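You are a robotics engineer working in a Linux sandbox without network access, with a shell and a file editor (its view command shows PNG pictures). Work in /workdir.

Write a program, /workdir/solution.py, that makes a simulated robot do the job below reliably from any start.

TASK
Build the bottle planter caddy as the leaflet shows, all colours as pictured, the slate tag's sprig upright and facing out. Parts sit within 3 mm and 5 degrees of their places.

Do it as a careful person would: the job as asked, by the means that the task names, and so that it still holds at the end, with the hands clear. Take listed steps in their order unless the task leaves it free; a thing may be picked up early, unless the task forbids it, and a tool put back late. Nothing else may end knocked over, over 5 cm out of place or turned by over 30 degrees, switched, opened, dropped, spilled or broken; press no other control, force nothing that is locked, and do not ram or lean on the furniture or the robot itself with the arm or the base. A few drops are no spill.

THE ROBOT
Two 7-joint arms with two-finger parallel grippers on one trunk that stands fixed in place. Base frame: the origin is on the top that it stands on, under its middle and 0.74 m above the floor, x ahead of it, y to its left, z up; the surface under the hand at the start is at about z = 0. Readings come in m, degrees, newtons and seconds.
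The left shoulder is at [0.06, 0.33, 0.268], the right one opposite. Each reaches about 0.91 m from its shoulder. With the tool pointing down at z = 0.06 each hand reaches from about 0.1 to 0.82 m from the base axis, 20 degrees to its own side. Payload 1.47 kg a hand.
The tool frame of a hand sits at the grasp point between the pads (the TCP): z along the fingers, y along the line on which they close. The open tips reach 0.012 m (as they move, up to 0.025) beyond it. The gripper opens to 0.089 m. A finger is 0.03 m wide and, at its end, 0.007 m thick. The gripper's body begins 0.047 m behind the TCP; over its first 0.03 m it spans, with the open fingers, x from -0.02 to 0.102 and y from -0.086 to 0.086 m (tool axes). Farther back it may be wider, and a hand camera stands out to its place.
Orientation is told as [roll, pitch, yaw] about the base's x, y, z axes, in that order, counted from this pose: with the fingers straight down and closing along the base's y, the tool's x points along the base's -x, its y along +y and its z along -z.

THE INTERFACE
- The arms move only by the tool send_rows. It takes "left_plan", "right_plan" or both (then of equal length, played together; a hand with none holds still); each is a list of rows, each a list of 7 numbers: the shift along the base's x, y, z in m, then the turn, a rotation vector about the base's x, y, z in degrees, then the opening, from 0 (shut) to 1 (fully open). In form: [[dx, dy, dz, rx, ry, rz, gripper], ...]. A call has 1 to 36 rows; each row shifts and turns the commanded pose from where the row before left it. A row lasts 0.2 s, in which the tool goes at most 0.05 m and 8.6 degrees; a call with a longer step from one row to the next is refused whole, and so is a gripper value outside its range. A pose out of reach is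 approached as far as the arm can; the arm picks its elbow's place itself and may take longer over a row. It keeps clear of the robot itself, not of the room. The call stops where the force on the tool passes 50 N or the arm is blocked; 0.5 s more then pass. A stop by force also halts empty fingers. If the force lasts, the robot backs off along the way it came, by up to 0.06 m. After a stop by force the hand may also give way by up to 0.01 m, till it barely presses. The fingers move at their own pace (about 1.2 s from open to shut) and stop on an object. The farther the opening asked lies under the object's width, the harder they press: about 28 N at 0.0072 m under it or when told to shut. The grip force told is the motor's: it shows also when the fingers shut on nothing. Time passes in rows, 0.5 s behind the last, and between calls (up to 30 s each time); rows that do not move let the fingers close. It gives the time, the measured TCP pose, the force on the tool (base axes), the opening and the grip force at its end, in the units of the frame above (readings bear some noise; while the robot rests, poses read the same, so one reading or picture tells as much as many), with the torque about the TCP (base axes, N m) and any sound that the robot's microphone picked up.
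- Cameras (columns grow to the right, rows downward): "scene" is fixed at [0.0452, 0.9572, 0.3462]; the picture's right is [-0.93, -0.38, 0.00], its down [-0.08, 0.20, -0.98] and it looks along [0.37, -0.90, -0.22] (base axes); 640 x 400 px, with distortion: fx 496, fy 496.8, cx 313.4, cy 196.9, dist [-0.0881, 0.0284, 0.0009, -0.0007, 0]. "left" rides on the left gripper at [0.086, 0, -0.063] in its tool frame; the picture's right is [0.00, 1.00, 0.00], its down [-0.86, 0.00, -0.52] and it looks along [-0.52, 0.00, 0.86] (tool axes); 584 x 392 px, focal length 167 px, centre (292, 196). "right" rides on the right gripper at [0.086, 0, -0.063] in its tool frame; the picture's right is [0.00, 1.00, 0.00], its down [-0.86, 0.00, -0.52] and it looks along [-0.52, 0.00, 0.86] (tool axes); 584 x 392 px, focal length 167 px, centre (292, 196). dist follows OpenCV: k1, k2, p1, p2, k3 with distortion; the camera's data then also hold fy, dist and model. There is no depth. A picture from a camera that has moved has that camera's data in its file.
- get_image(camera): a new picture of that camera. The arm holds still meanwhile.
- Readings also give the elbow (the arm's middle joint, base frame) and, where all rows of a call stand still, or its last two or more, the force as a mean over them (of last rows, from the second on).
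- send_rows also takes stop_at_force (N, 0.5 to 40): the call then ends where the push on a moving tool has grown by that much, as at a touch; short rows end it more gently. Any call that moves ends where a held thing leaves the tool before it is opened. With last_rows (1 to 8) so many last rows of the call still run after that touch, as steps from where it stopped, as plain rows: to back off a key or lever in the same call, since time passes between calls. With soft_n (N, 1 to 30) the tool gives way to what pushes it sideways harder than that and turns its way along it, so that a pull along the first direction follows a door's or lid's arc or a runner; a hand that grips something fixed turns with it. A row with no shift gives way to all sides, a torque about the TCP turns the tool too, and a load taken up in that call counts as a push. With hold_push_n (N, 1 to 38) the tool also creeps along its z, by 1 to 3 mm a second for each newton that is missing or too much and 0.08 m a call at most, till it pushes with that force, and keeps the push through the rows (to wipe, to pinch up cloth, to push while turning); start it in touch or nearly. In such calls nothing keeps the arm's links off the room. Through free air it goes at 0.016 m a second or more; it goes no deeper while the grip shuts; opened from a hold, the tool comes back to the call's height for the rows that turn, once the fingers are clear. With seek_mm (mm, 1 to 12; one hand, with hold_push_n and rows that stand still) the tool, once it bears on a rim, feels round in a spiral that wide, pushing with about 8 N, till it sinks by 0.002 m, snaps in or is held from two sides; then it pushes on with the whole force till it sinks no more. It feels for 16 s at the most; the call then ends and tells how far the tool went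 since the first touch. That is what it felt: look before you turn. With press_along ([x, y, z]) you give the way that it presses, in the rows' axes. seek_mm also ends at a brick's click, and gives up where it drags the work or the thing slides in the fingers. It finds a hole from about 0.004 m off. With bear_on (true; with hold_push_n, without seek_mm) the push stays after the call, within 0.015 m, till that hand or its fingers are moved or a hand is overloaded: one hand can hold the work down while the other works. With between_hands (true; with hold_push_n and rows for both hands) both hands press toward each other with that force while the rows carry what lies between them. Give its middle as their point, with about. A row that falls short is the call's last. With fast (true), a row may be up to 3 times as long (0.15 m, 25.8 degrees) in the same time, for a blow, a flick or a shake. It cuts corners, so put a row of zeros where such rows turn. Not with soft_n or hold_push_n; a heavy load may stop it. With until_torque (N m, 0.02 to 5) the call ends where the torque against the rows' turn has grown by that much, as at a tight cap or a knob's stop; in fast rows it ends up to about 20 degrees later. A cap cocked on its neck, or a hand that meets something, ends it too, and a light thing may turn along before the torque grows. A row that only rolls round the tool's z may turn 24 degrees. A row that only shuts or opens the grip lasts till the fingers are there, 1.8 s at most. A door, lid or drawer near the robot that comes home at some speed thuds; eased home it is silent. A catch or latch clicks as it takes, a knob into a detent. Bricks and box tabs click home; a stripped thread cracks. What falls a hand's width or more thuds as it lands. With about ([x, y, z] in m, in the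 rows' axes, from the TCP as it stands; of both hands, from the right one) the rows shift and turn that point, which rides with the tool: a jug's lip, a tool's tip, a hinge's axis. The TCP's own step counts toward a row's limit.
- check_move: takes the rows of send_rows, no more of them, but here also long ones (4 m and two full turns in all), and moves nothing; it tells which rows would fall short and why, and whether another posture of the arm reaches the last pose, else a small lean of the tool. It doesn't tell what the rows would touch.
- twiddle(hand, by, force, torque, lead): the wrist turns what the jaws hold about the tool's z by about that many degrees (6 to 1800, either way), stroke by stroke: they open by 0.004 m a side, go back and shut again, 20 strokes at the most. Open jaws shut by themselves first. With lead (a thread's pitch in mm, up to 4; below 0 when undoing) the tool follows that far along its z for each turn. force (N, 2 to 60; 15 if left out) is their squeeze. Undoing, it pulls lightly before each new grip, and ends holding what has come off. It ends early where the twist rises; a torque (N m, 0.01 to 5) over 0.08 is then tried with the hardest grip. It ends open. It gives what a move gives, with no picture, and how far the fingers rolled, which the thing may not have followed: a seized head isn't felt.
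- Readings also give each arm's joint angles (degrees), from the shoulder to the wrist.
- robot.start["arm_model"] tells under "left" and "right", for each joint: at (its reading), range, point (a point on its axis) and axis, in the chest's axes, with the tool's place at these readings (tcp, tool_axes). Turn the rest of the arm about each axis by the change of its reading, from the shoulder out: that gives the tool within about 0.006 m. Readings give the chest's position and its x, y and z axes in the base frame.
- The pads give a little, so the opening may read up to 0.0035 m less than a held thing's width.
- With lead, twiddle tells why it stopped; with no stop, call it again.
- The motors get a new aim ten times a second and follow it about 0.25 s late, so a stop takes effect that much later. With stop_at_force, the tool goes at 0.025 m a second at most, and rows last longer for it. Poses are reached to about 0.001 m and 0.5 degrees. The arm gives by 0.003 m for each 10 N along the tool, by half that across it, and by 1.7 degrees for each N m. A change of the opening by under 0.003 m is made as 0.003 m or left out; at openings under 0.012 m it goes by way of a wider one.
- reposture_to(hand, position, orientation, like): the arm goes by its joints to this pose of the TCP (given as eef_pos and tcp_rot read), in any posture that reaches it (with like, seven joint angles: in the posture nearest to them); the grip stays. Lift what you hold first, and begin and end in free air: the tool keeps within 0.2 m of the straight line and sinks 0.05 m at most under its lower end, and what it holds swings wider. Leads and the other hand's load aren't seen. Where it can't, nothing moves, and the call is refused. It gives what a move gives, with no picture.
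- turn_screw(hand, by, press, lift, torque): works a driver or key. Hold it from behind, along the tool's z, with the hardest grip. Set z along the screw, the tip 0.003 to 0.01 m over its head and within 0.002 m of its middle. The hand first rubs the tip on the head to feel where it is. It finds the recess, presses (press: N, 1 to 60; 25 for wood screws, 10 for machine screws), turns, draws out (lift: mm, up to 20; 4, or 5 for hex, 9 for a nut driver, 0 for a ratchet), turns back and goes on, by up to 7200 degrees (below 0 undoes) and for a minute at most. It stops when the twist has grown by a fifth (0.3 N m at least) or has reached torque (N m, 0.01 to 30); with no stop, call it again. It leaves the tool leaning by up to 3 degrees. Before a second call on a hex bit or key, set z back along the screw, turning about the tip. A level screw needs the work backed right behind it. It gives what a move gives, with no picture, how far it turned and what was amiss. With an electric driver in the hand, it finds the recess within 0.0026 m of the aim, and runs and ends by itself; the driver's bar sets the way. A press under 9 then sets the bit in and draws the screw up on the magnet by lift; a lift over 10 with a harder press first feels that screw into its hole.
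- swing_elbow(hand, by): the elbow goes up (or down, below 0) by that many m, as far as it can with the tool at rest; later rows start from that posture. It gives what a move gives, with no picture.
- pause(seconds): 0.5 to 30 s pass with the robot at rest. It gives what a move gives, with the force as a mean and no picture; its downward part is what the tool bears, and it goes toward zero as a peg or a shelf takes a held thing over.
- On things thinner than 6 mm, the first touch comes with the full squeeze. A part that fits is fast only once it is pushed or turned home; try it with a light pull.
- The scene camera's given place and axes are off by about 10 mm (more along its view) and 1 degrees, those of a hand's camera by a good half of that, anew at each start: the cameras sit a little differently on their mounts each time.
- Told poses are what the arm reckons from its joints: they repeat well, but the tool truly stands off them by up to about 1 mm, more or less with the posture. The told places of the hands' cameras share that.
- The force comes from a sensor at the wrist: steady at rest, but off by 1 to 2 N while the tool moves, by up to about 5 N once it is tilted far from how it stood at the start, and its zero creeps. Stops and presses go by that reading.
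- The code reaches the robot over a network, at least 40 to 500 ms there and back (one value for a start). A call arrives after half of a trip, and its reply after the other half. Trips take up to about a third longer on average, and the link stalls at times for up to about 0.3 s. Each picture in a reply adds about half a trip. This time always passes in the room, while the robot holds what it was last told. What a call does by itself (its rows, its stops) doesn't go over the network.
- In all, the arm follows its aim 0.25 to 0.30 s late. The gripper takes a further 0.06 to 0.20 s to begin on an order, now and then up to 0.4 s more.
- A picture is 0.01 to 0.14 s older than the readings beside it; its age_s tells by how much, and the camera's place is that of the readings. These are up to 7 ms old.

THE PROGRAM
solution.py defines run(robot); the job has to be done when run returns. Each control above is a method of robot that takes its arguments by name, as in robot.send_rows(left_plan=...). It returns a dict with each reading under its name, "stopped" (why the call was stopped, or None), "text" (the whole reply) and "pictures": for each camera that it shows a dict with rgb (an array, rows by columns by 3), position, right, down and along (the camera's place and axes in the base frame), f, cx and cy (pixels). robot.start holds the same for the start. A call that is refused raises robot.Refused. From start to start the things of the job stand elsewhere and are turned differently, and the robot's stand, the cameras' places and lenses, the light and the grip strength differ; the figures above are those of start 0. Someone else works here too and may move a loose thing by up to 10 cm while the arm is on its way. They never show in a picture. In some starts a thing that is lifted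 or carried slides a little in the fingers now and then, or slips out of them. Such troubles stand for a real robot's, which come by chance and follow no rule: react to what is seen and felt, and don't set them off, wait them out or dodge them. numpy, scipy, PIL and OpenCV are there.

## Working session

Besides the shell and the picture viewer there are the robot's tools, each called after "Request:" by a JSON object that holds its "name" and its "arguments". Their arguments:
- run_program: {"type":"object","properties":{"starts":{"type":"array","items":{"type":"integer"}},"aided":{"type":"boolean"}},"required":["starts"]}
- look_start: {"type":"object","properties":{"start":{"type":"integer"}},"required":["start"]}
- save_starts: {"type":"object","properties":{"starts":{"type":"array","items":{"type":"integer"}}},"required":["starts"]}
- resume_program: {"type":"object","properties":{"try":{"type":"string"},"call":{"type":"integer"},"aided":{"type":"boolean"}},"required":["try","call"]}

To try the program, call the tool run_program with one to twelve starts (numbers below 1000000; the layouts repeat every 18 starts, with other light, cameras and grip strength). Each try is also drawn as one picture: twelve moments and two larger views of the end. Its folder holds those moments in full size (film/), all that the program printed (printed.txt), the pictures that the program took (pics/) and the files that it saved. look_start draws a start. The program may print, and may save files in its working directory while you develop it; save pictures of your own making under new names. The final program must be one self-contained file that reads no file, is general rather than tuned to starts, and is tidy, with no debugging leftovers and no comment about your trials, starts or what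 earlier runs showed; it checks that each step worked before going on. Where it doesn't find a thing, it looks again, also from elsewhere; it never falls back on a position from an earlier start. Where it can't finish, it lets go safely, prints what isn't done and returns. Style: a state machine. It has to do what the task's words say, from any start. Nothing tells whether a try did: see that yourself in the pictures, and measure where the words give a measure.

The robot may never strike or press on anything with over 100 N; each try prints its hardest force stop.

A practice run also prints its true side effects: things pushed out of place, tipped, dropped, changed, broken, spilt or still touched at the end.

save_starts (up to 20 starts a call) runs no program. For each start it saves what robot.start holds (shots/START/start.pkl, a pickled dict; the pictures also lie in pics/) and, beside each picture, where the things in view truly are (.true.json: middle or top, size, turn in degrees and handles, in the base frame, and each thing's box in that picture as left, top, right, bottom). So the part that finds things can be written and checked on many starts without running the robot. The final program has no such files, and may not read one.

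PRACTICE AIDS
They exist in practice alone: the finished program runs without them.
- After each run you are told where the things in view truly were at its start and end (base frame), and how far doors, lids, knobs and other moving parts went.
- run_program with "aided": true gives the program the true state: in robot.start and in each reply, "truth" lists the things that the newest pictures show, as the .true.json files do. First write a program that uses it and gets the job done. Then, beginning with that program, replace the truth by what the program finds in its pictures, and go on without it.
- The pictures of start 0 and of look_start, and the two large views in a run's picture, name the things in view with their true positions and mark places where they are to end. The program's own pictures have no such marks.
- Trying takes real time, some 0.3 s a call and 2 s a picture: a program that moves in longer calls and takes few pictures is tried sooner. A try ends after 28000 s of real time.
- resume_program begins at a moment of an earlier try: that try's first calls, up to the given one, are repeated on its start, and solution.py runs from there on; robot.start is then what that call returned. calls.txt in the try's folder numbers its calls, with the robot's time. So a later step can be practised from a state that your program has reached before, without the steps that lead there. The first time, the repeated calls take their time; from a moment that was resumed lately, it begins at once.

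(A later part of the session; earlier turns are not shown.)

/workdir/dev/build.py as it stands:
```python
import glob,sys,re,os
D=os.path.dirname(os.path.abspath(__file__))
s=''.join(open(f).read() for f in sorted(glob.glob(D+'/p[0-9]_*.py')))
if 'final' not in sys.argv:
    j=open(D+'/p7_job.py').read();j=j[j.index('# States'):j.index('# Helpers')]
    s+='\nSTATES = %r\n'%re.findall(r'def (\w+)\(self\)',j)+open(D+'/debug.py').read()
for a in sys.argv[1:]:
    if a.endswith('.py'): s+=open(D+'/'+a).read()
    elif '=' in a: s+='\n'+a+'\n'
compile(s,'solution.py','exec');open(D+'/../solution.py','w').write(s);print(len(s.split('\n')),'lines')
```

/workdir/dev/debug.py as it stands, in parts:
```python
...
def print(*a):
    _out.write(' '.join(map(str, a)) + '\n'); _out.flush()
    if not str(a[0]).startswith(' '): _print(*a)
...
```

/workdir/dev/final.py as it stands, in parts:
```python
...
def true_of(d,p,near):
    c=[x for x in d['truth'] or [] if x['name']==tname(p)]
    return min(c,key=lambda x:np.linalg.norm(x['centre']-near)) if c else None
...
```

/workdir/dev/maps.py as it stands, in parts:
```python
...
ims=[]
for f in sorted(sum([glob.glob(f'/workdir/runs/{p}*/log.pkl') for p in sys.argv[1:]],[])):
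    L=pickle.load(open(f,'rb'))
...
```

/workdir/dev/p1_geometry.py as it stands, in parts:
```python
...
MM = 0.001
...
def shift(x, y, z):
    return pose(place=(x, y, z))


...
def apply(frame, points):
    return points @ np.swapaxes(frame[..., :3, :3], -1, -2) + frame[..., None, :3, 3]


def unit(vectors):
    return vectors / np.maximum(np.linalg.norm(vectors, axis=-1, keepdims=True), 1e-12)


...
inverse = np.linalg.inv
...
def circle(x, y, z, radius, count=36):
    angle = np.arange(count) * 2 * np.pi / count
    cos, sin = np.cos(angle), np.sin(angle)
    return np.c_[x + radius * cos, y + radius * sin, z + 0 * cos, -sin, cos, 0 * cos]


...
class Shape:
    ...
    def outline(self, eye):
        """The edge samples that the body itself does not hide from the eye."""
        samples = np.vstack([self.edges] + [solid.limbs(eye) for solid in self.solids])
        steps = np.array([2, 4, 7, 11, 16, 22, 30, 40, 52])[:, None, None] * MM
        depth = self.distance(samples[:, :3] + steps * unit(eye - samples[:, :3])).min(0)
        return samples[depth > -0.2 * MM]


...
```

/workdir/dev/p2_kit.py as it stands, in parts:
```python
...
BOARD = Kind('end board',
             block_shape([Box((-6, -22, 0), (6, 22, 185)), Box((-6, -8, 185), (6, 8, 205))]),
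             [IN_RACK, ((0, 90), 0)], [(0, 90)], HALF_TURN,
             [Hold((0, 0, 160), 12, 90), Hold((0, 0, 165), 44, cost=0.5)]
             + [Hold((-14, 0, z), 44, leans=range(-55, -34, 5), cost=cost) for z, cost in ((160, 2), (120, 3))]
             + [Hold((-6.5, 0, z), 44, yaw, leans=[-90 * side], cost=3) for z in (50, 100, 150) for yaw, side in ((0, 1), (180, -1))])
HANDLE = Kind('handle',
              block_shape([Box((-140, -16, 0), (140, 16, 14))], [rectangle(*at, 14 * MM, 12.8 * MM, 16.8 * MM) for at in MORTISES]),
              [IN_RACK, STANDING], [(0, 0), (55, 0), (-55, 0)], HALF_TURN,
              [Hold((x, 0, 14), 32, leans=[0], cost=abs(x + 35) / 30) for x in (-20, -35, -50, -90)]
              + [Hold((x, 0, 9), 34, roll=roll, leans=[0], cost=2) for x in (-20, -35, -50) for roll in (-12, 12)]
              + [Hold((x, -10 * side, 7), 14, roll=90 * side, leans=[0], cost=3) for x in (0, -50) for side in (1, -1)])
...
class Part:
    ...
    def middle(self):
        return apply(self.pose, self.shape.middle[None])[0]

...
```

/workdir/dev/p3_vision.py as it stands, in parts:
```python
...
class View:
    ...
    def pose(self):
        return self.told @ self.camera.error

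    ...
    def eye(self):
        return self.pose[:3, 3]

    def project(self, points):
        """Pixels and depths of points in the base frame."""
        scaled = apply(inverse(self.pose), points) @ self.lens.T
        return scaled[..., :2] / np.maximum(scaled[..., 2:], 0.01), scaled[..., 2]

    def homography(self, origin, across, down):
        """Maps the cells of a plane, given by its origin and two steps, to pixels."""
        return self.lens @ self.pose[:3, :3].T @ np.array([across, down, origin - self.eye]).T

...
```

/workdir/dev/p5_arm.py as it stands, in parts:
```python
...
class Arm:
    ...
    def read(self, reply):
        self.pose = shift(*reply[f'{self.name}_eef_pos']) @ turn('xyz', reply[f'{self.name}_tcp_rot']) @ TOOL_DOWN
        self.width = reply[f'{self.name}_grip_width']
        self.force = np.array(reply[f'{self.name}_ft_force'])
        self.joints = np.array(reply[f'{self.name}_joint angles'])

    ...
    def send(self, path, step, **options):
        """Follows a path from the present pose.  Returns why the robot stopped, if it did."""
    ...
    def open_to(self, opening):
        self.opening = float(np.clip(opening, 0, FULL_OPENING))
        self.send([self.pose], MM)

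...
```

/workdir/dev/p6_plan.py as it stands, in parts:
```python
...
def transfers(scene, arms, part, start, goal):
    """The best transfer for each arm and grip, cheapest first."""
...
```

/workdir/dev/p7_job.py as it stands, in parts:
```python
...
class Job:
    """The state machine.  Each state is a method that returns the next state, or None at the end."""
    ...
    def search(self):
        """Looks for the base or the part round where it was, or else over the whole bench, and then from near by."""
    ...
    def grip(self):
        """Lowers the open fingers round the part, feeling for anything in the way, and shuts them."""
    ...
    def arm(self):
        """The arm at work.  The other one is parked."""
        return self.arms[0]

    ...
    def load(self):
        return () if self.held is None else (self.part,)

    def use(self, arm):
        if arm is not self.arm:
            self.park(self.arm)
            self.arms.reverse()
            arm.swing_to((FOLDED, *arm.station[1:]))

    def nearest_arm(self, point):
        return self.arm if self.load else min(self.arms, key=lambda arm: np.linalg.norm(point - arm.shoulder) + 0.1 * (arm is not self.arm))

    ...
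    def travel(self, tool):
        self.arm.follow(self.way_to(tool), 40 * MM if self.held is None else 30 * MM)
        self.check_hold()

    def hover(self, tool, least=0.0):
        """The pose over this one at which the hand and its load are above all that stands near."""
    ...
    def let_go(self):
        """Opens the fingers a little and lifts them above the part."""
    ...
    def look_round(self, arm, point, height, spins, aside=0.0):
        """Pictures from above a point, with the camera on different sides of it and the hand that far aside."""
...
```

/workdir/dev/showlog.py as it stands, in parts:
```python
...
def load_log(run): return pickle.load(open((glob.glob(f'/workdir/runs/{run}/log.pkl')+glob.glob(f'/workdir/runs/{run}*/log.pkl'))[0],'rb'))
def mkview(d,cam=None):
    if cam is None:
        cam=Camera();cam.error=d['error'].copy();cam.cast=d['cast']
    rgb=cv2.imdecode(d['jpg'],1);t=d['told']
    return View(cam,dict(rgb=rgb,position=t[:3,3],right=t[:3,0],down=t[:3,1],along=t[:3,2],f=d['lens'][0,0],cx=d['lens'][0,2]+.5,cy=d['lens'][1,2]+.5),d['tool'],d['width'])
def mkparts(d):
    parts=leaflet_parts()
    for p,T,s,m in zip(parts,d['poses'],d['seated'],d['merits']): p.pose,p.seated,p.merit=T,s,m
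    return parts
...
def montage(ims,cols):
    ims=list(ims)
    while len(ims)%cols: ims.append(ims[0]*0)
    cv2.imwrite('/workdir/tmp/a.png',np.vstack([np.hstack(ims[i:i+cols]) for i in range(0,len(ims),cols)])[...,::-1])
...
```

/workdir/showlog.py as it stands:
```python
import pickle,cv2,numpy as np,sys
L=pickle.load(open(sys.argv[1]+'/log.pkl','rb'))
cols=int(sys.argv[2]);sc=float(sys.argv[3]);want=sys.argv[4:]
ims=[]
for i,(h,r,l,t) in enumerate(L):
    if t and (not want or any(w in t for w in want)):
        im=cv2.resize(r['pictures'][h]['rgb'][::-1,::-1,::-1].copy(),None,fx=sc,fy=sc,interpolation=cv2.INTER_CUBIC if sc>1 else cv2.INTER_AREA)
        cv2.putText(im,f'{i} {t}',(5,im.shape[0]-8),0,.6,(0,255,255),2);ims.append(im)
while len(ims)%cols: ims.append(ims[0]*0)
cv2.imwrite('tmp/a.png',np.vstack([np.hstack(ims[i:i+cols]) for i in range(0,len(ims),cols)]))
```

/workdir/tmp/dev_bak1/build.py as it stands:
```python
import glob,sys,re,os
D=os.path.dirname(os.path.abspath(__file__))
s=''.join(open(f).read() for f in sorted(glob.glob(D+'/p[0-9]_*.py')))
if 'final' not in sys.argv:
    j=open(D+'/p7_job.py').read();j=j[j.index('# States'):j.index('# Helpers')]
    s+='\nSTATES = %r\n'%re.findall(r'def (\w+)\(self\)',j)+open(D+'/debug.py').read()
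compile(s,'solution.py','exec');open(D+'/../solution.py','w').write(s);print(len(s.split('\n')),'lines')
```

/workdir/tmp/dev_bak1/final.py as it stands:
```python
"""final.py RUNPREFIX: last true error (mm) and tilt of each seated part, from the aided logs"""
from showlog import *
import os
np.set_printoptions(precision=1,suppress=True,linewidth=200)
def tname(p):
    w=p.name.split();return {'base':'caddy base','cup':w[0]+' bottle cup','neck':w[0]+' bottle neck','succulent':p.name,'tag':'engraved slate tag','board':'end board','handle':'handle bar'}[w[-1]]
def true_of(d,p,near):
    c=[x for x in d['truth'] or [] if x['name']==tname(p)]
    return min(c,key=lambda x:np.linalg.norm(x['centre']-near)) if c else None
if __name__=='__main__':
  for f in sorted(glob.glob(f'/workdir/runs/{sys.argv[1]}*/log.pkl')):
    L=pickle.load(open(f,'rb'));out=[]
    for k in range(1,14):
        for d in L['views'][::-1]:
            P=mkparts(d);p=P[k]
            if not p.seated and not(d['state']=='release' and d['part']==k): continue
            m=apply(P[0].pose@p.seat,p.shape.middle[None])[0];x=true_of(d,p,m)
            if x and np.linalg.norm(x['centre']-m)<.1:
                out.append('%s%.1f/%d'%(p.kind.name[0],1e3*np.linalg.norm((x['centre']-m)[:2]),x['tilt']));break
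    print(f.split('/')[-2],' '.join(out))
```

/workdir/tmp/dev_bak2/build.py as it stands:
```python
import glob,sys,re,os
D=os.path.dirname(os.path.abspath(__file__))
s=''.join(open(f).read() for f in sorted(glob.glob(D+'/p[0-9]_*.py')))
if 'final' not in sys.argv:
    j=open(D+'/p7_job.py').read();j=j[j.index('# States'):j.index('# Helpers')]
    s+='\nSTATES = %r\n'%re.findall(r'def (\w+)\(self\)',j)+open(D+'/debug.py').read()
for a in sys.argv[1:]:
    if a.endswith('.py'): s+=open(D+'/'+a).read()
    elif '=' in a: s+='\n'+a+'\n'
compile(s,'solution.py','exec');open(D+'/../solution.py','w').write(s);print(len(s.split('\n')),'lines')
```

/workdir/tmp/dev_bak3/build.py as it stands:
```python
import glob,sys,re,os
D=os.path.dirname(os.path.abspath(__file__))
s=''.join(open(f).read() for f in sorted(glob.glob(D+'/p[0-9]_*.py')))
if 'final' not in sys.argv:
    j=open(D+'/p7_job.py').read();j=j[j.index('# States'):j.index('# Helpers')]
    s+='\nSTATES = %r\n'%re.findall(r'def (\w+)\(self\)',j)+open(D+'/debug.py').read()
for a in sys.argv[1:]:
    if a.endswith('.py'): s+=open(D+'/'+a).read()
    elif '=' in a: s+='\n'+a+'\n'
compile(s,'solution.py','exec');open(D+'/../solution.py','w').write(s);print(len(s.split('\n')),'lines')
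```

```bash
cd /workdir/dev; cat > t35.py <<'E'
"""changes of seated parts' true state after seating, and drops of later parts"""
from final import *
import re
for f in sorted(sum([glob.glob(f'/workdir/runs/{p}*/log.pkl') for p in sys.argv[1:]],[])):
    L=pickle.load(open(f,'rb'));last={};out=[]
    txt=open(f[:-3]+'txt').read().split('\n');drops={};nv=0
    for l in txt:
        m=re.search(r'view (\d+)',l)
        if m: nv=int(m.group(1))
        if l.startswith(' DROP'): drops[nv+1]=l[6:]
    for i,d in enumerate(L['views']):
        P=mkparts(d)
        if i in drops and d['part']>6 and P[0].pose is not None:
            q=apply(inverse(P[0].pose),np.array([eval(drops[i][drops[i].index('['):])]))[0];out.append('DROP %s (%d,%d)'%(drops[i].split(' [')[0],q[0]*1e3,q[1]*1e3))
        for k in range(0,13):
            p=P[k]
            if p.pose is None or not p.seated: continue
            x=true_of(d,p,p.middle())
            if not x or (p.kind is BOARD and np.linalg.norm(x['centre']-p.middle())>.05): continue
            s=(np.array(x['centre']),x['tilt'])
            if k in last and (np.linalg.norm(s[0]-last[k][0])>.0025 or abs(s[1]-last[k][1])>=2): out.append('v%d %s %dmm %d>%d'%(i,p.name,np.linalg.norm(s[0]-last[k][0])*1e3,last[k][1],s[1]))
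            last[k]=s
    if out: print(f.split('/')[-2],' | '.join(out))
E
python3 t35.py 018 019 020 021 022 023 025 | cut -c1-1100
```

```text
018_start9 v127 slate tag 0mm 2>0
021_start18 DROP slate tag (-369,-15) | DROP handle (-49,-151)
021_start19 DROP green succulent (-70,9)
021_start21 DROP yellow succulent (260,303)
022_start24 DROP green succulent (10,-72) | DROP purple succulent (2,-208) | DROP left end board (179,-403) | v215 green neck 3mm 0>7 | v215 green succulent 3mm 2>14 | v297 yellow succulent 0mm 6>8
022_start31 DROP slate tag (294,19)
022_start34 DROP slate tag (35,-334) | DROP right end board (116,-342)
023_start20 DROP green succulent (-71,9) | v111 green neck 1mm 1>3
023_start24 DROP green succulent (-24,-27) | DROP purple succulent (4,-208) | DROP left end board (84,-78) | DROP right end board (149,-52) | v488 left end board 7mm 1>1 | v489 left end board 8mm 1>0
023_start25 DROP green succulent (210,130) | DROP slate tag (309,-27) | DROP left end board (310,53) | DROP right end board (123,0) | v216 yellow succulent 2mm 0>10
023_start31 DROP green succulent (377,-93)
```

```bash
cd /workdir/dev; cat > t36.py <<'E'
"""crops round a part: t36.py RUN part views..."""
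from final import *
ims=[]
for spec in sys.argv[1:]:
    run,k,*vs=spec.split(':');L=load_log(run)
    for a in vs:
        if a=='v': a=[i for i,d in enumerate(L['views']) if d['state']=='verify' and d['part']==int(k)][-1]
        d=L['views'][int(a)];v=mkview(d);P=mkparts(d);p=P[int(k)];c=p.middle()
        dd=unit(c-v.eye);r=unit(np.cross(dd,v.pose[:3,1]))*-1;dn=np.cross(dd,r);res=.0004;N=260
        H=v.homography(c-(r+dn)*res*N/2,r*res,dn*res)
        im=cv2.warpPerspective(np.uint8(255*(v.rgb/255.)**.6),H,(N,N),flags=cv2.WARP_INVERSE_MAP|cv2.INTER_CUBIC)
        s=p.shape.outline(apply(inverse(p.pose),v.eye[None])[0]);px,z=v.project(apply(p.pose,s[:,:3]));q=np.c_[px,np.ones(len(px))]@inverse(H).T
        for u in q[:,:2]/q[:,2:]: cv2.circle(im,tuple(np.int32(np.rint(u))),1,(0,255,255),-1)
        x=true_of(d,p,c);cv2.putText(im,f"{a} {d['state']} {x and x['tilt']}",(3,14),0,.5,(255,0,0));ims.append(im)
montage(ims,6)
E
python3 t36.py 023_start25:9:v:216:218:222:224:226 025_start47:7:v 025_start47:8:v 025_start47:9:v 019_start2:7:v 019_start2:8:v 019_start14:7:v
```

```text
Traceback (most recent call last):
  File "/workdir/dev/t36.py", line 7, in <module>
    if a=='v': a=[i for i,d in enumerate(L['views']) if d['state']=='verify' and d['part']==int(k)][-1]
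                 ~~~~~~~~~~~~~~~~~~~~~~~~~~~~~~~~~~~~~~~~~~~~~~~~~~~~~~~~~~~~~~~~~~~~~~~~~~~~~~~~~~^^^^
IndexError: list index out of range
```

View /workdir/tmp/a.png

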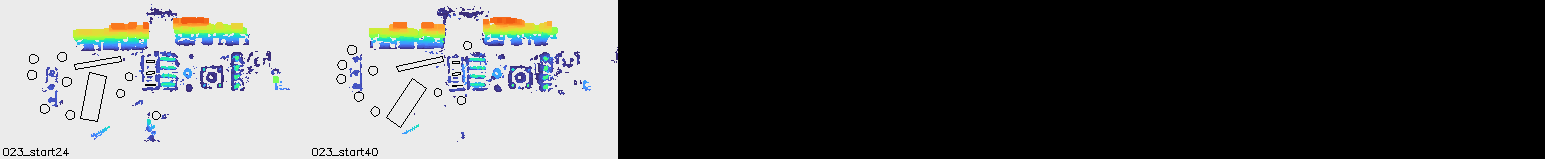

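```bash
cd /workdir/dev; python3 t36.py 023_start25:9:v:216:218:222:224:226 025_start47:7:v 025_start47:8:v 025_start47:9:v 019_start2:7:v 019_start2:8:v 025_start49:7:v
```

```text
(no output)
```

View /workdir/tmp/a.png

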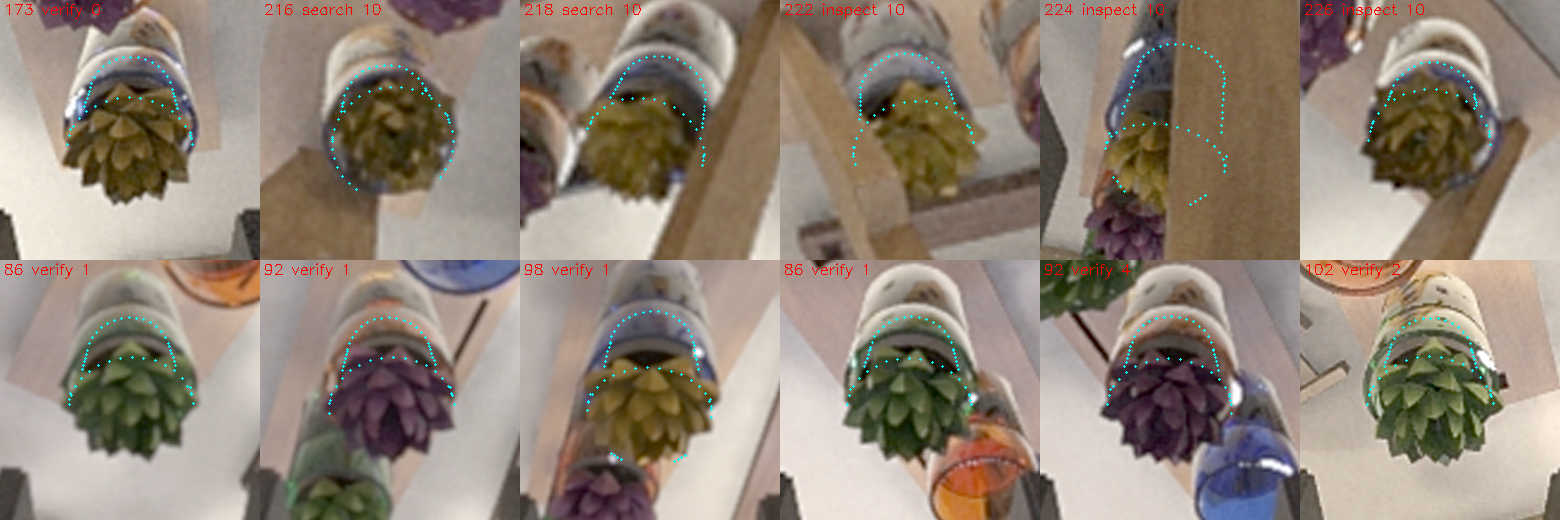

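```bash
cd /workdir/dev; grep -l "base has moved" ../runs/*/log.txt; cat > xnudge.py <<'E'

# ---- development only: tilt the succulents before the handle is fetched
AFTER = 'finish'
_choose = Job.choose
_N = {}
def _ch(self):
    r = _choose(self)
    if self.part.kind is HANDLE and not _N:
        _N[1] = 1; rng = np.random.default_rng(int(self.robot.start['pictures']['left']['rgb'].sum())); handle = self.part
        for rnd in range(3 if AFTER == 'finish' else 1):
            if AFTER == 'finish':
                self.now = 'audit%d' % rnd; self.look_round(self.nearest_arm(self.base.middle()), self.base.middle(), 0.2, range(30, 360, 60))
                if rnd == 2: break
            self.now = 'nudge'
            for p in self.parts[7:10]:
                if AFTER != 'finish' and rng.random() < 0.4: continue
                self.part = p; t = transfers(self.scene, self.arms, p, p.pose, p.pose)[0]; self.use(t.arm); arm = t.arm; tool = p.pose @ t.taken @ t.grip.tool
                self.travel(self.hover(tool)); arm.opening = t.grip.opening; arm.send([tool], 5 * MM); arm.open_to(0.040)
                a = rng.uniform(0, 6.3); d = rng.uniform(*((1.5, 4.5) if rnd == 0 and AFTER == 'finish' else (4, 10))) * MM
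                arm.send([shift(d * np.cos(a), d * np.sin(a), 0) @ tool], MM, stop_at_force=5); arm.open_to(0.066); self.let_go()
            self.part = handle
        return self.finish if AFTER == 'finish' else self.choose
    return r
Job.choose = _ch
E
python3 build.py xnudge.py
```

```text
1967 lines
```

Request:
{"name": "run_program", "arguments": {"starts": [52,53,54,55,56,57], "aided": true}}

```text
start 52: the program ran to its end; ended at 1428 s after 999 calls; force stops 0; side effects: none; picture: runs/026_start52/film.png
truly, at the start (base frame, m): caddy base middle [0.201, 0.487, 0.017], turned -21.0 degrees; green bottle cup middle [0.063, 0.643, 0.035], turned -172.0 degrees; green bottle neck middle [0.549, 0.792, 0.04], turned 113.0 degrees; green succulent middle [0.401, 0.299, 0.031], turned -119.0 degrees; amber bottle cup middle [0.445, 0.715, 0.035], turned -89.0 degrees; amber bottle neck middle [0.275, 0.836, 0.04], turned -178.0 degrees; purple succulent middle [0.226, 0.299, 0.031], turned 24.0 degrees; blue bottle cup middle [0.213, 0.671, 0.035], turned 19.0 degrees; blue bottle neck middle [0.399, 0.899, 0.04], turned -158.0 degrees; yellow succulent middle [0.161, 0.144, 0.031], turned -32.0 degrees; end board middle [0.365, 0.2, 0.115], turned 0.0 degrees; end board middle [0.435, 0.2, 0.115], turned 0.0 degrees; handle bar middle [0.409, 0.511, 0.019], turned 89.0 degrees; engraved slate tag middle [0.295, 0.2, 0.037], turned -90.0 degrees; red lantern pane middle [0.442, 0.092, 0.071], turned -90.0 degrees; green lantern pane middle [0.392, 0.092, 0.071], turned -90.0 degrees
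truly, at the end (base frame, m): caddy base middle [0.217, 0.529, 0.017], turned 6.0 degrees; green bottle cup middle [0.147, 0.53, 0.049], turned 104.0 degrees; green bottle neck middle [0.148, 0.53, 0.072], turned 138.0 degrees; green succulent middle [0.148, 0.531, 0.111], turned -44.0 degrees; amber bottle cup middle [0.216, 0.537, 0.049], turned -147.0 degrees; amber bottle neck middle [0.216, 0.537, 0.072], turned -133.0 degrees; purple succulent middle [0.219, 0.538, 0.111], turned 81.0 degrees; blue bottle cup middle [0.286, 0.544, 0.049], turned -5.0 degrees; blue bottle neck middle [0.286, 0.544, 0.072], turned -171.0 degrees; yellow succulent middle [0.287, 0.541, 0.111], turned 76.0 degrees; end board middle [0.339, 0.541, 0.117], turned 6.0 degrees; end board middle [0.096, 0.516, 0.117], turned -174.0 degrees; handle bar middle [0.409, 0.511, 0.019], turned 89.0 degrees; engraved slate tag middle [0.222, 0.49, 0.039], turned 6.0 degrees
amber neck: it has left the fingers
slate tag: it does not go in
slate tag: it does not go in
Not done: handle.
sim 1427.5 MB 599 cpu 154 real 1289 views 207

start 53: the program ran to its end; ended at 1166 s after 713 calls; force stops 0; side effects: none; picture: runs/026_start53/film.png
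truly, at the start (base frame, m): caddy base middle [0.31, 0.21, 0.017], turned -90.0 degrees; green bottle cup middle [0.576, 0.578, 0.035], turned -122.0 degrees; green bottle neck middle [0.193, 0.373, 0.04], turned -54.0 degrees; green succulent middle [0.526, -0.087, 0.031], turned 142.0 degrees; amber bottle cup middle [0.119, 0.466, 0.035], turned 170.0 degrees; amber bottle neck middle [0.402, 0.582, 0.04], turned 9.0 degrees; purple succulent middle [0.102, 0.169, 0.031], turned -159.0 degrees; blue bottle cup middle [0.279, 0.624, 0.035], turned -117.0 degrees; blue bottle neck middle [0.376, 0.402, 0.04], turned 104.0 degrees; yellow succulent middle [0.205, 0.089, 0.031], turned -146.0 degrees; end board middle [0.353, -0.089, 0.115], turned -2.0 degrees; end board middle [0.423, -0.091, 0.115], turned -2.0 degrees; handle bar middle [0.449, 0.193, 0.019], turned 101.0 degrees; engraved slate tag middle [0.283, -0.086, 0.037], turned -92.0 degrees; red lantern pane middle [0.442, -0.208, 0.071], turned -90.0 degrees; green lantern pane middle [0.392, -0.208, 0.071], turned -90.0 degrees
truly, at the end (base frame, m): caddy base middle [0.31, 0.21, 0.017], turned -90.0 degrees; green bottle cup middle [0.319, 0.28, 0.049], turned -162.0 degrees; green bottle neck middle [0.319, 0.28, 0.072], turned -104.0 degrees; green succulent middle [0.316, 0.281, 0.111], turned 167.0 degrees; amber bottle cup middle [0.318, 0.21, 0.049], turned 52.0 degrees; amber bottle neck middle [0.319, 0.21, 0.071], turned -61.0 degrees; purple succulent middle [0.316, 0.212, 0.111], turned -137.0 degrees; blue bottle cup middle [0.318, 0.14, 0.049], turned 152.0 degrees; blue bottle neck middle [0.318, 0.14, 0.072], turned 53.0 degrees; yellow succulent middle [0.319, 0.138,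 0.111], turned -125.0 degrees; end board middle [0.31, 0.332, 0.117], turned 90.0 degrees; end board middle [0.31, 0.088, 0.117], turned -90.0 degrees; handle bar middle [0.449, 0.193, 0.019], turned 101.0 degrees; engraved slate tag middle [0.271, 0.21, 0.039], turned -90.0 degrees
truly, parts that move: door lever turns from 0 (shut) to 40 (open) degrees: -0 at the start, -0 to -0 on the way, -0 at the end
Not done: handle.
sim 1165.3 MB 603 cpu 104 real 1018 views 137

start 54: the program ran to its end; ended at 1228 s after 785 calls; force stops 0; side effects: none; picture: runs/026_start54/film.png
truly, at the start (base frame, m): caddy base middle [0.314, 0.068, 0.017], turned 83.0 degrees; green bottle cup middle [0.458, 0.424, 0.035], turned -175.0 degrees; green bottle neck middle [0.528, 0.295, 0.04], turned -98.0 degrees; green succulent middle [0.582, -0.26, 0.031], turned -115.0 degrees; amber bottle cup middle [0.463, 0.197, 0.035], turned 173.0 degrees; amber bottle neck middle [0.211, 0.331, 0.04], turned -123.0 degrees; purple succulent middle [0.198, -0.203, 0.031], turned -116.0 degrees; blue bottle cup middle [0.122, 0.239, 0.035], turned -94.0 degrees; blue bottle neck middle [0.344, 0.406, 0.04], turned -176.0 degrees; yellow succulent middle [0.383, -0.163, 0.031], turned -94.0 degrees; end board middle [0.365, -0.3, 0.115], turned 0.0 degrees; end board middle [0.435, -0.3, 0.115], turned 0.0 degrees; handle bar middle [0.465, -0.032, 0.019], turned -81.0 degrees; engraved slate tag middle [0.295, -0.3, 0.037], turned -90.0 degrees; planter leaflet middle [0.624, 0.01, 0.133], turned -90.0 degrees; green lantern pane middle [0.392, -0.408, 0.071], turned -90.0 degrees
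truly, at the end (base frame, m): caddy base middle [0.314, 0.068, 0.017], turned 83.0 degrees; green bottle cup middle [0.298, 0.0, 0.049], turned 118.0 degrees; green bottle neck middle [0.298, 0.0, 0.072], turned -145.0 degrees; green succulent middle [0.296, -0.001, 0.111], turned -72.0 degrees; amber bottle cup middle [0.307, 0.069, 0.049], turned 132.0 degrees; amber bottle neck middle [0.306, 0.068, 0.071], turned 151.0 degrees; purple succulent middle [0.307, 0.067, 0.111], turned -94.0 degrees; blue bottle cup middle [0.315, 0.139, 0.049], turned -1.0 degrees; blue bottle neck middle [0.315, 0.139, 0.072], turned 127.0 degrees; yellow succulent middle [0.313, 0.136, 0.111], turned -64.0 degrees; end board middle [0.329, 0.19, 0.117], turned 83.0 degrees; end board middle [0.299, -0.053, 0.117], turned 83.0 degrees; handle bar middle [0.465, -0.032, 0.019], turned -81.0 degrees; engraved slate tag middle [0.353, 0.063, 0.039], turned 84.0 degrees; grooved post middle [0.393, -0.82, 0.075], turned -90.0 degrees
truly, parts that move: door lever turns from 0 (shut) to 40 (open) degrees: -0 at the start, -0 to -0 on the way, -0 at the end
amber cup: it is not where it was
Not done: handle.
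sim 1228.1 MB 594 cpu 166 real 1101 views 156

start 55: the program ran to its end; ended at 913 s after 702 calls; force stops 0; side effects: none; picture: runs/026_start55/film.png
truly, at the start (base frame, m): caddy base middle [0.294, 0.026, 0.017], turned -91.0 degrees; green bottle cup middle [0.092, 0.148, 0.035], turned 61.0 degrees; green bottle neck middle [0.298, 0.398, 0.04], turned -25.0 degrees; green succulent middle [0.344, -0.184, 0.031], turned 89.0 degrees; amber bottle cup middle [0.187, 0.106, 0.035], turned 171.0 degrees; amber bottle neck middle [0.201, 0.338, 0.04], turned 23.0 degrees; purple succulent middle [0.151, -0.018, 0.031], turned 43.0 degrees; blue bottle cup middle [0.381, 0.212, 0.035], turned -85.0 degrees; blue bottle neck middle [0.5, 0.343, 0.04], turned -155.0 degrees; yellow succulent middle [0.179, -0.139, 0.031], turned -78.0 degrees; end board middle [0.365, -0.3, 0.115], turned 0.0 degrees; end board middle [0.435, -0.3, 0.115], turned 0.0 degrees; handle bar middle [0.412, -0.026, 0.019], turned -93.0 degrees; engraved slate tag middle [0.295, -0.3, 0.037], turned -90.0 degrees; planter leaflet middle [0.614, 0.016, 0.133], turned -93.0 degrees; handle rest middle [0.412, -0.026, 0.006], turned -93.0 degrees
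truly, at the end (base frame, m): caddy base middle [0.294, 0.026, 0.017], turned -91.0 degrees; green bottle cup middle [0.304, 0.096, 0.049], turned 100.0 degrees; green bottle neck middle [0.306, 0.095, 0.071], turned -82.0 degrees; green succulent middle [0.301, 0.095, 0.111], turned 112.0 degrees; amber bottle cup middle [0.303, 0.026, 0.049], turned 142.0 degrees; amber bottle neck middle [0.303, 0.026, 0.071], turned -38.0 degrees; purple succulent middle [0.301, 0.023, 0.111], turned 72.0 degrees; blue bottle cup middle [0.3, -0.045, 0.049], turned -126.0 degrees; blue bottle neck middle [0.3, -0.045, 0.071], turned 144.0 degrees; yellow succulent middle [0.298, -0.044, 0.111], turned -61.0 degrees; end board middle [0.291, -0.096, 0.117], turned 89.0 degrees; end board middle [0.296, 0.148, 0.117], turned 89.0 degrees; handle bar middle [0.412, -0.026, 0.019], turned -93.0 degrees; engraved slate tag middle [0.254, 0.027, 0.039], turned -91.0 degrees; grooved post middle [0.393, -0.82, 0.075], turned -90.0 degrees
truly, parts that move: door lever turns from 0 (shut) to 40 (open) degrees: -0 at the start, -0 to -0 on the way, -0 at the end
green cup: no clear way
Not done: handle.
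sim 913.5 MB 602 cpu 107 real 879 views 139

start 56: the program ran to its end; ended at 1430 s after 779 calls; force stops 0; side effects: none; picture: runs/026_start56/film.png
truly, at the start (base frame, m): caddy base middle [0.277, 0.054, 0.017], turned -97.0 degrees; green bottle cup middle [0.254, 0.264, 0.035], turned -93.0 degrees; green bottle neck middle [0.381, 0.317, 0.04], turned -85.0 degrees; green succulent middle [0.107, 0.033, 0.031], turned 116.0 degrees; amber bottle cup middle [0.487, 0.391, 0.035], turned 157.0 degrees; amber bottle neck middle [0.225, 0.441, 0.04], turned 78.0 degrees; purple succulent middle [0.418, -0.131, 0.031], turned 94.0 degrees; blue bottle cup middle [0.138, 0.249, 0.035], turned -118.0 degrees; blue bottle neck middle [0.3, 0.461, 0.04], turned -100.0 degrees; yellow succulent middle [0.044, -0.096, 0.031], turned 34.0 degrees; end board middle [0.331, -0.237, 0.115], turned -2.0 degrees; end board middle [0.401, -0.239, 0.115], turned -2.0 degrees; handle bar middle [0.428, 0.079, 0.019], turned -93.0 degrees; engraved slate tag middle [0.261, -0.235, 0.037], turned -92.0 degrees; planter leaflet middle [0.576, 0.071, 0.133], turned -90.0 degrees; handle rest middle [0.428, 0.079, 0.006], turned -93.0 degrees
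truly, at the end (base frame, m): caddy base middle [0.277, 0.054, 0.017], turned -97.0 degrees; green bottle cup middle [0.292, 0.123, 0.049], turned -120.0 degrees; green bottle neck middle [0.292, 0.123, 0.071], turned -120.0 degrees; green succulent middle [0.294, 0.125, 0.111], turned 157.0 degrees; amber bottle cup middle [0.285, 0.053, 0.049], turned 99.0 degrees; amber bottle neck middle [0.285, 0.054, 0.071], turned -14.0 degrees; purple succulent middle [0.285, 0.05, 0.111], turned 102.0 degrees; blue bottle cup middle [0.276, -0.016, 0.049], turned -143.0 degrees; blue bottle neck middle [0.276, -0.017, 0.071], turned 173.0 degrees; yellow succulent middle [0.277, -0.019, 0.111], turned 143.0 degrees; end board middle [0.291, 0.175, 0.117], turned 83.0 degrees; end board middle [0.262, -0.067, 0.117], turned 83.0 degrees; handle bar middle [0.428, 0.079, 0.019], turned -93.0 degrees; engraved slate tag middle [0.238, 0.059, 0.039], turned -97.0 degrees; grooved post middle [0.342, -0.77, 0.075], turned -90.0 degrees; post rack middle [0.315, -0.77, 0.015], turned -90.0 degrees
truly, parts that move: door lever turns from 0 (shut) to 40 (open) degrees: -0 at the start, -0 to -0 on the way, -0 at the end
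yellow succulent: no clear way
yellow succulent: no clear way
Not done: handle.
sim 1429.4 MB 604 cpu 125 real 1206 views 155

start 57: the program ran to its end; ended at 1296 s after 780 calls; force stops 0; side effects: none; picture: runs/026_start57/film.png
truly, at the start (base frame, m): caddy base middle [0.275, 0.034, 0.017], turned -88.0 degrees; green bottle cup middle [0.234, 0.456, 0.035], turned -172.0 degrees; green bottle neck middle [0.483, 0.358, 0.04], turned 83.0 degrees; green succulent middle [0.394, -0.137, 0.031], turned 153.0 degrees; amber bottle cup middle [0.376, 0.503, 0.035], turned 172.0 degrees; amber bottle neck middle [0.148, 0.202, 0.04], turned 59.0 degrees; purple succulent middle [0.143, -0.053, 0.031], turned 61.0 degrees; blue bottle cup middle [0.359, 0.257, 0.035], turned 93.0 degrees; blue bottle neck middle [0.208, 0.291, 0.04], turned -135.0 degrees; yellow succulent middle [0.586, -0.213, 0.031], turned -42.0 degrees; end board middle [0.315, -0.25, 0.115], turned 0.0 degrees; end board middle [0.385, -0.25, 0.115], turned 0.0 degrees; handle bar middle [0.406, 0.062, 0.019], turned -83.0 degrees; engraved slate tag middle [0.245, -0.25, 0.037], turned -90.0 degrees; red lantern pane middle [0.392, -0.358, 0.071], turned -90.0 degrees; green lantern pane middle [0.342, -0.358, 0.071], turned -90.0 degrees
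truly, at the end (base frame, m): caddy base middle [0.275, 0.034, 0.017], turned -88.0 degrees; green bottle cup middle [0.281, 0.104, 0.049], turned 104.0 degrees; green bottle neck middle [0.281, 0.104, 0.071], turned 36.0 degrees; green succulent middle [0.282, 0.107, 0.111], turned 166.0 degrees; amber bottle cup middle [0.283, 0.035, 0.049], turned 90.0 degrees; amber bottle neck middle [0.282, 0.035, 0.071], turned 48.0 degrees; purple succulent middle [0.284, 0.032, 0.111], turned 87.0 degrees; blue bottle cup middle [0.285, -0.035, 0.049], turned 54.0 degrees; blue bottle neck middle [0.285, -0.034, 0.072], turned 174.0 degrees; yellow succulent middle [0.286, -0.038, 0.112], turned -8.0 degrees; end board middle [0.27, 0.156, 0.117], turned 92.0 degrees; end board middle [0.278, -0.088, 0.117], turned 92.0 degrees; handle bar middle [0.406, 0.062, 0.019], turned -83.0 degrees; engraved slate tag middle [0.236, 0.034, 0.039], turned -88.0 degrees; grooved post middle [0.343, -0.77, 0.075], turned -90.0 degrees; post rack middle [0.315, -0.77, 0.015], turned -90.0 degrees
truly, parts that move: door lever turns from 0 (shut) to 40 (open) degrees: -0 at the start, -0 to -0 on the way, -0 at the end
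amber cup: it is not where it was
Not done: handle.
sim 1295.7 MB 604 cpu 138 real 1115 views 150
```

```bash
cd /workdir && ls && ls dev && wc -l dev/p*.py && cp -r dev tmp/dev_bak4 && cat build.py 2>/dev/null || cat dev/build.py
```

```text
dev
e1.py
e2.py
e3.py
e4.py
explib.py
geo.py
kin.py
lay.py
m1.py
m2.py
m3.py
pics
runs
shots
showlog.py
solution.py
start0
tmp
tools_mont.py
ba.py
build.py
colstat.py
colstat2.py
colstat3.py
crops.py
debug.py
drops.py
ed.py
edit1.py
exp.py
final.py
gen.py
lay2.py
lib.py
maps.py
mkcal.py
p1_geometry.py
p2_kit.py
p3_vision.py
p4_scene.py
p5_arm.py
p6_plan.py
p7_job.py
pecks.py
rl.py
rp.py
showlog.py
showsurvey.py
sl.sh
survey_exp.py
t1.py
t10.py
t11.py
t12.py
t13.py
t14.py
t15.py
t16.py
t17.py
t18.py
t19.py
t2.py
t20.py
t21.py
t22.py
t23.py
t24.py
t25.py
t26.py
t27.py
t28.py
t29.py
t3.py
t30.py
t31.py
t32.py
t33.py
t34.py
t35.py
t36.py
t4.py
t5.py
t6.py
t7.py
t8.py
t9.py
timeline.py
x1.py
x2.py
x3.py
xdrop.py
xflip.py
xnudge.py
xskip.py
  209 dev/p1_geometry.py
  161 dev/p2_kit.py
  586 dev/p3_vision.py
   58 dev/p4_scene.py
  198 dev/p5_arm.py
  156 dev/p6_plan.py
  507 dev/p7_job.py
    9 dev/pecks.py
 1884 total
import glob,sys,re,os
D=os.path.dirname(os.path.abspath(__file__))
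s=''.join(open(f).read() for f in sorted(glob.glob(D+'/p[0-9]_*.py')))
if 'final' not in sys.argv:
    j=open(D+'/p7_job.py').read();j=j[j.index('# States'):j.index('# Helpers')]
    s+='\nSTATES = %r\n'%re.findall(r'def (\w+)\(self\)',j)+open(D+'/debug.py').read()
for a in sys.argv[1:]:
    if a.endswith('.py'): s+=open(D+'/'+a).read()
    elif '=' in a: s+='\n'+a+'\n'
compile(s,'solution.py','exec');open(D+'/../solution.py','w').write(s);print(len(s.split('\n')),'lines')
```

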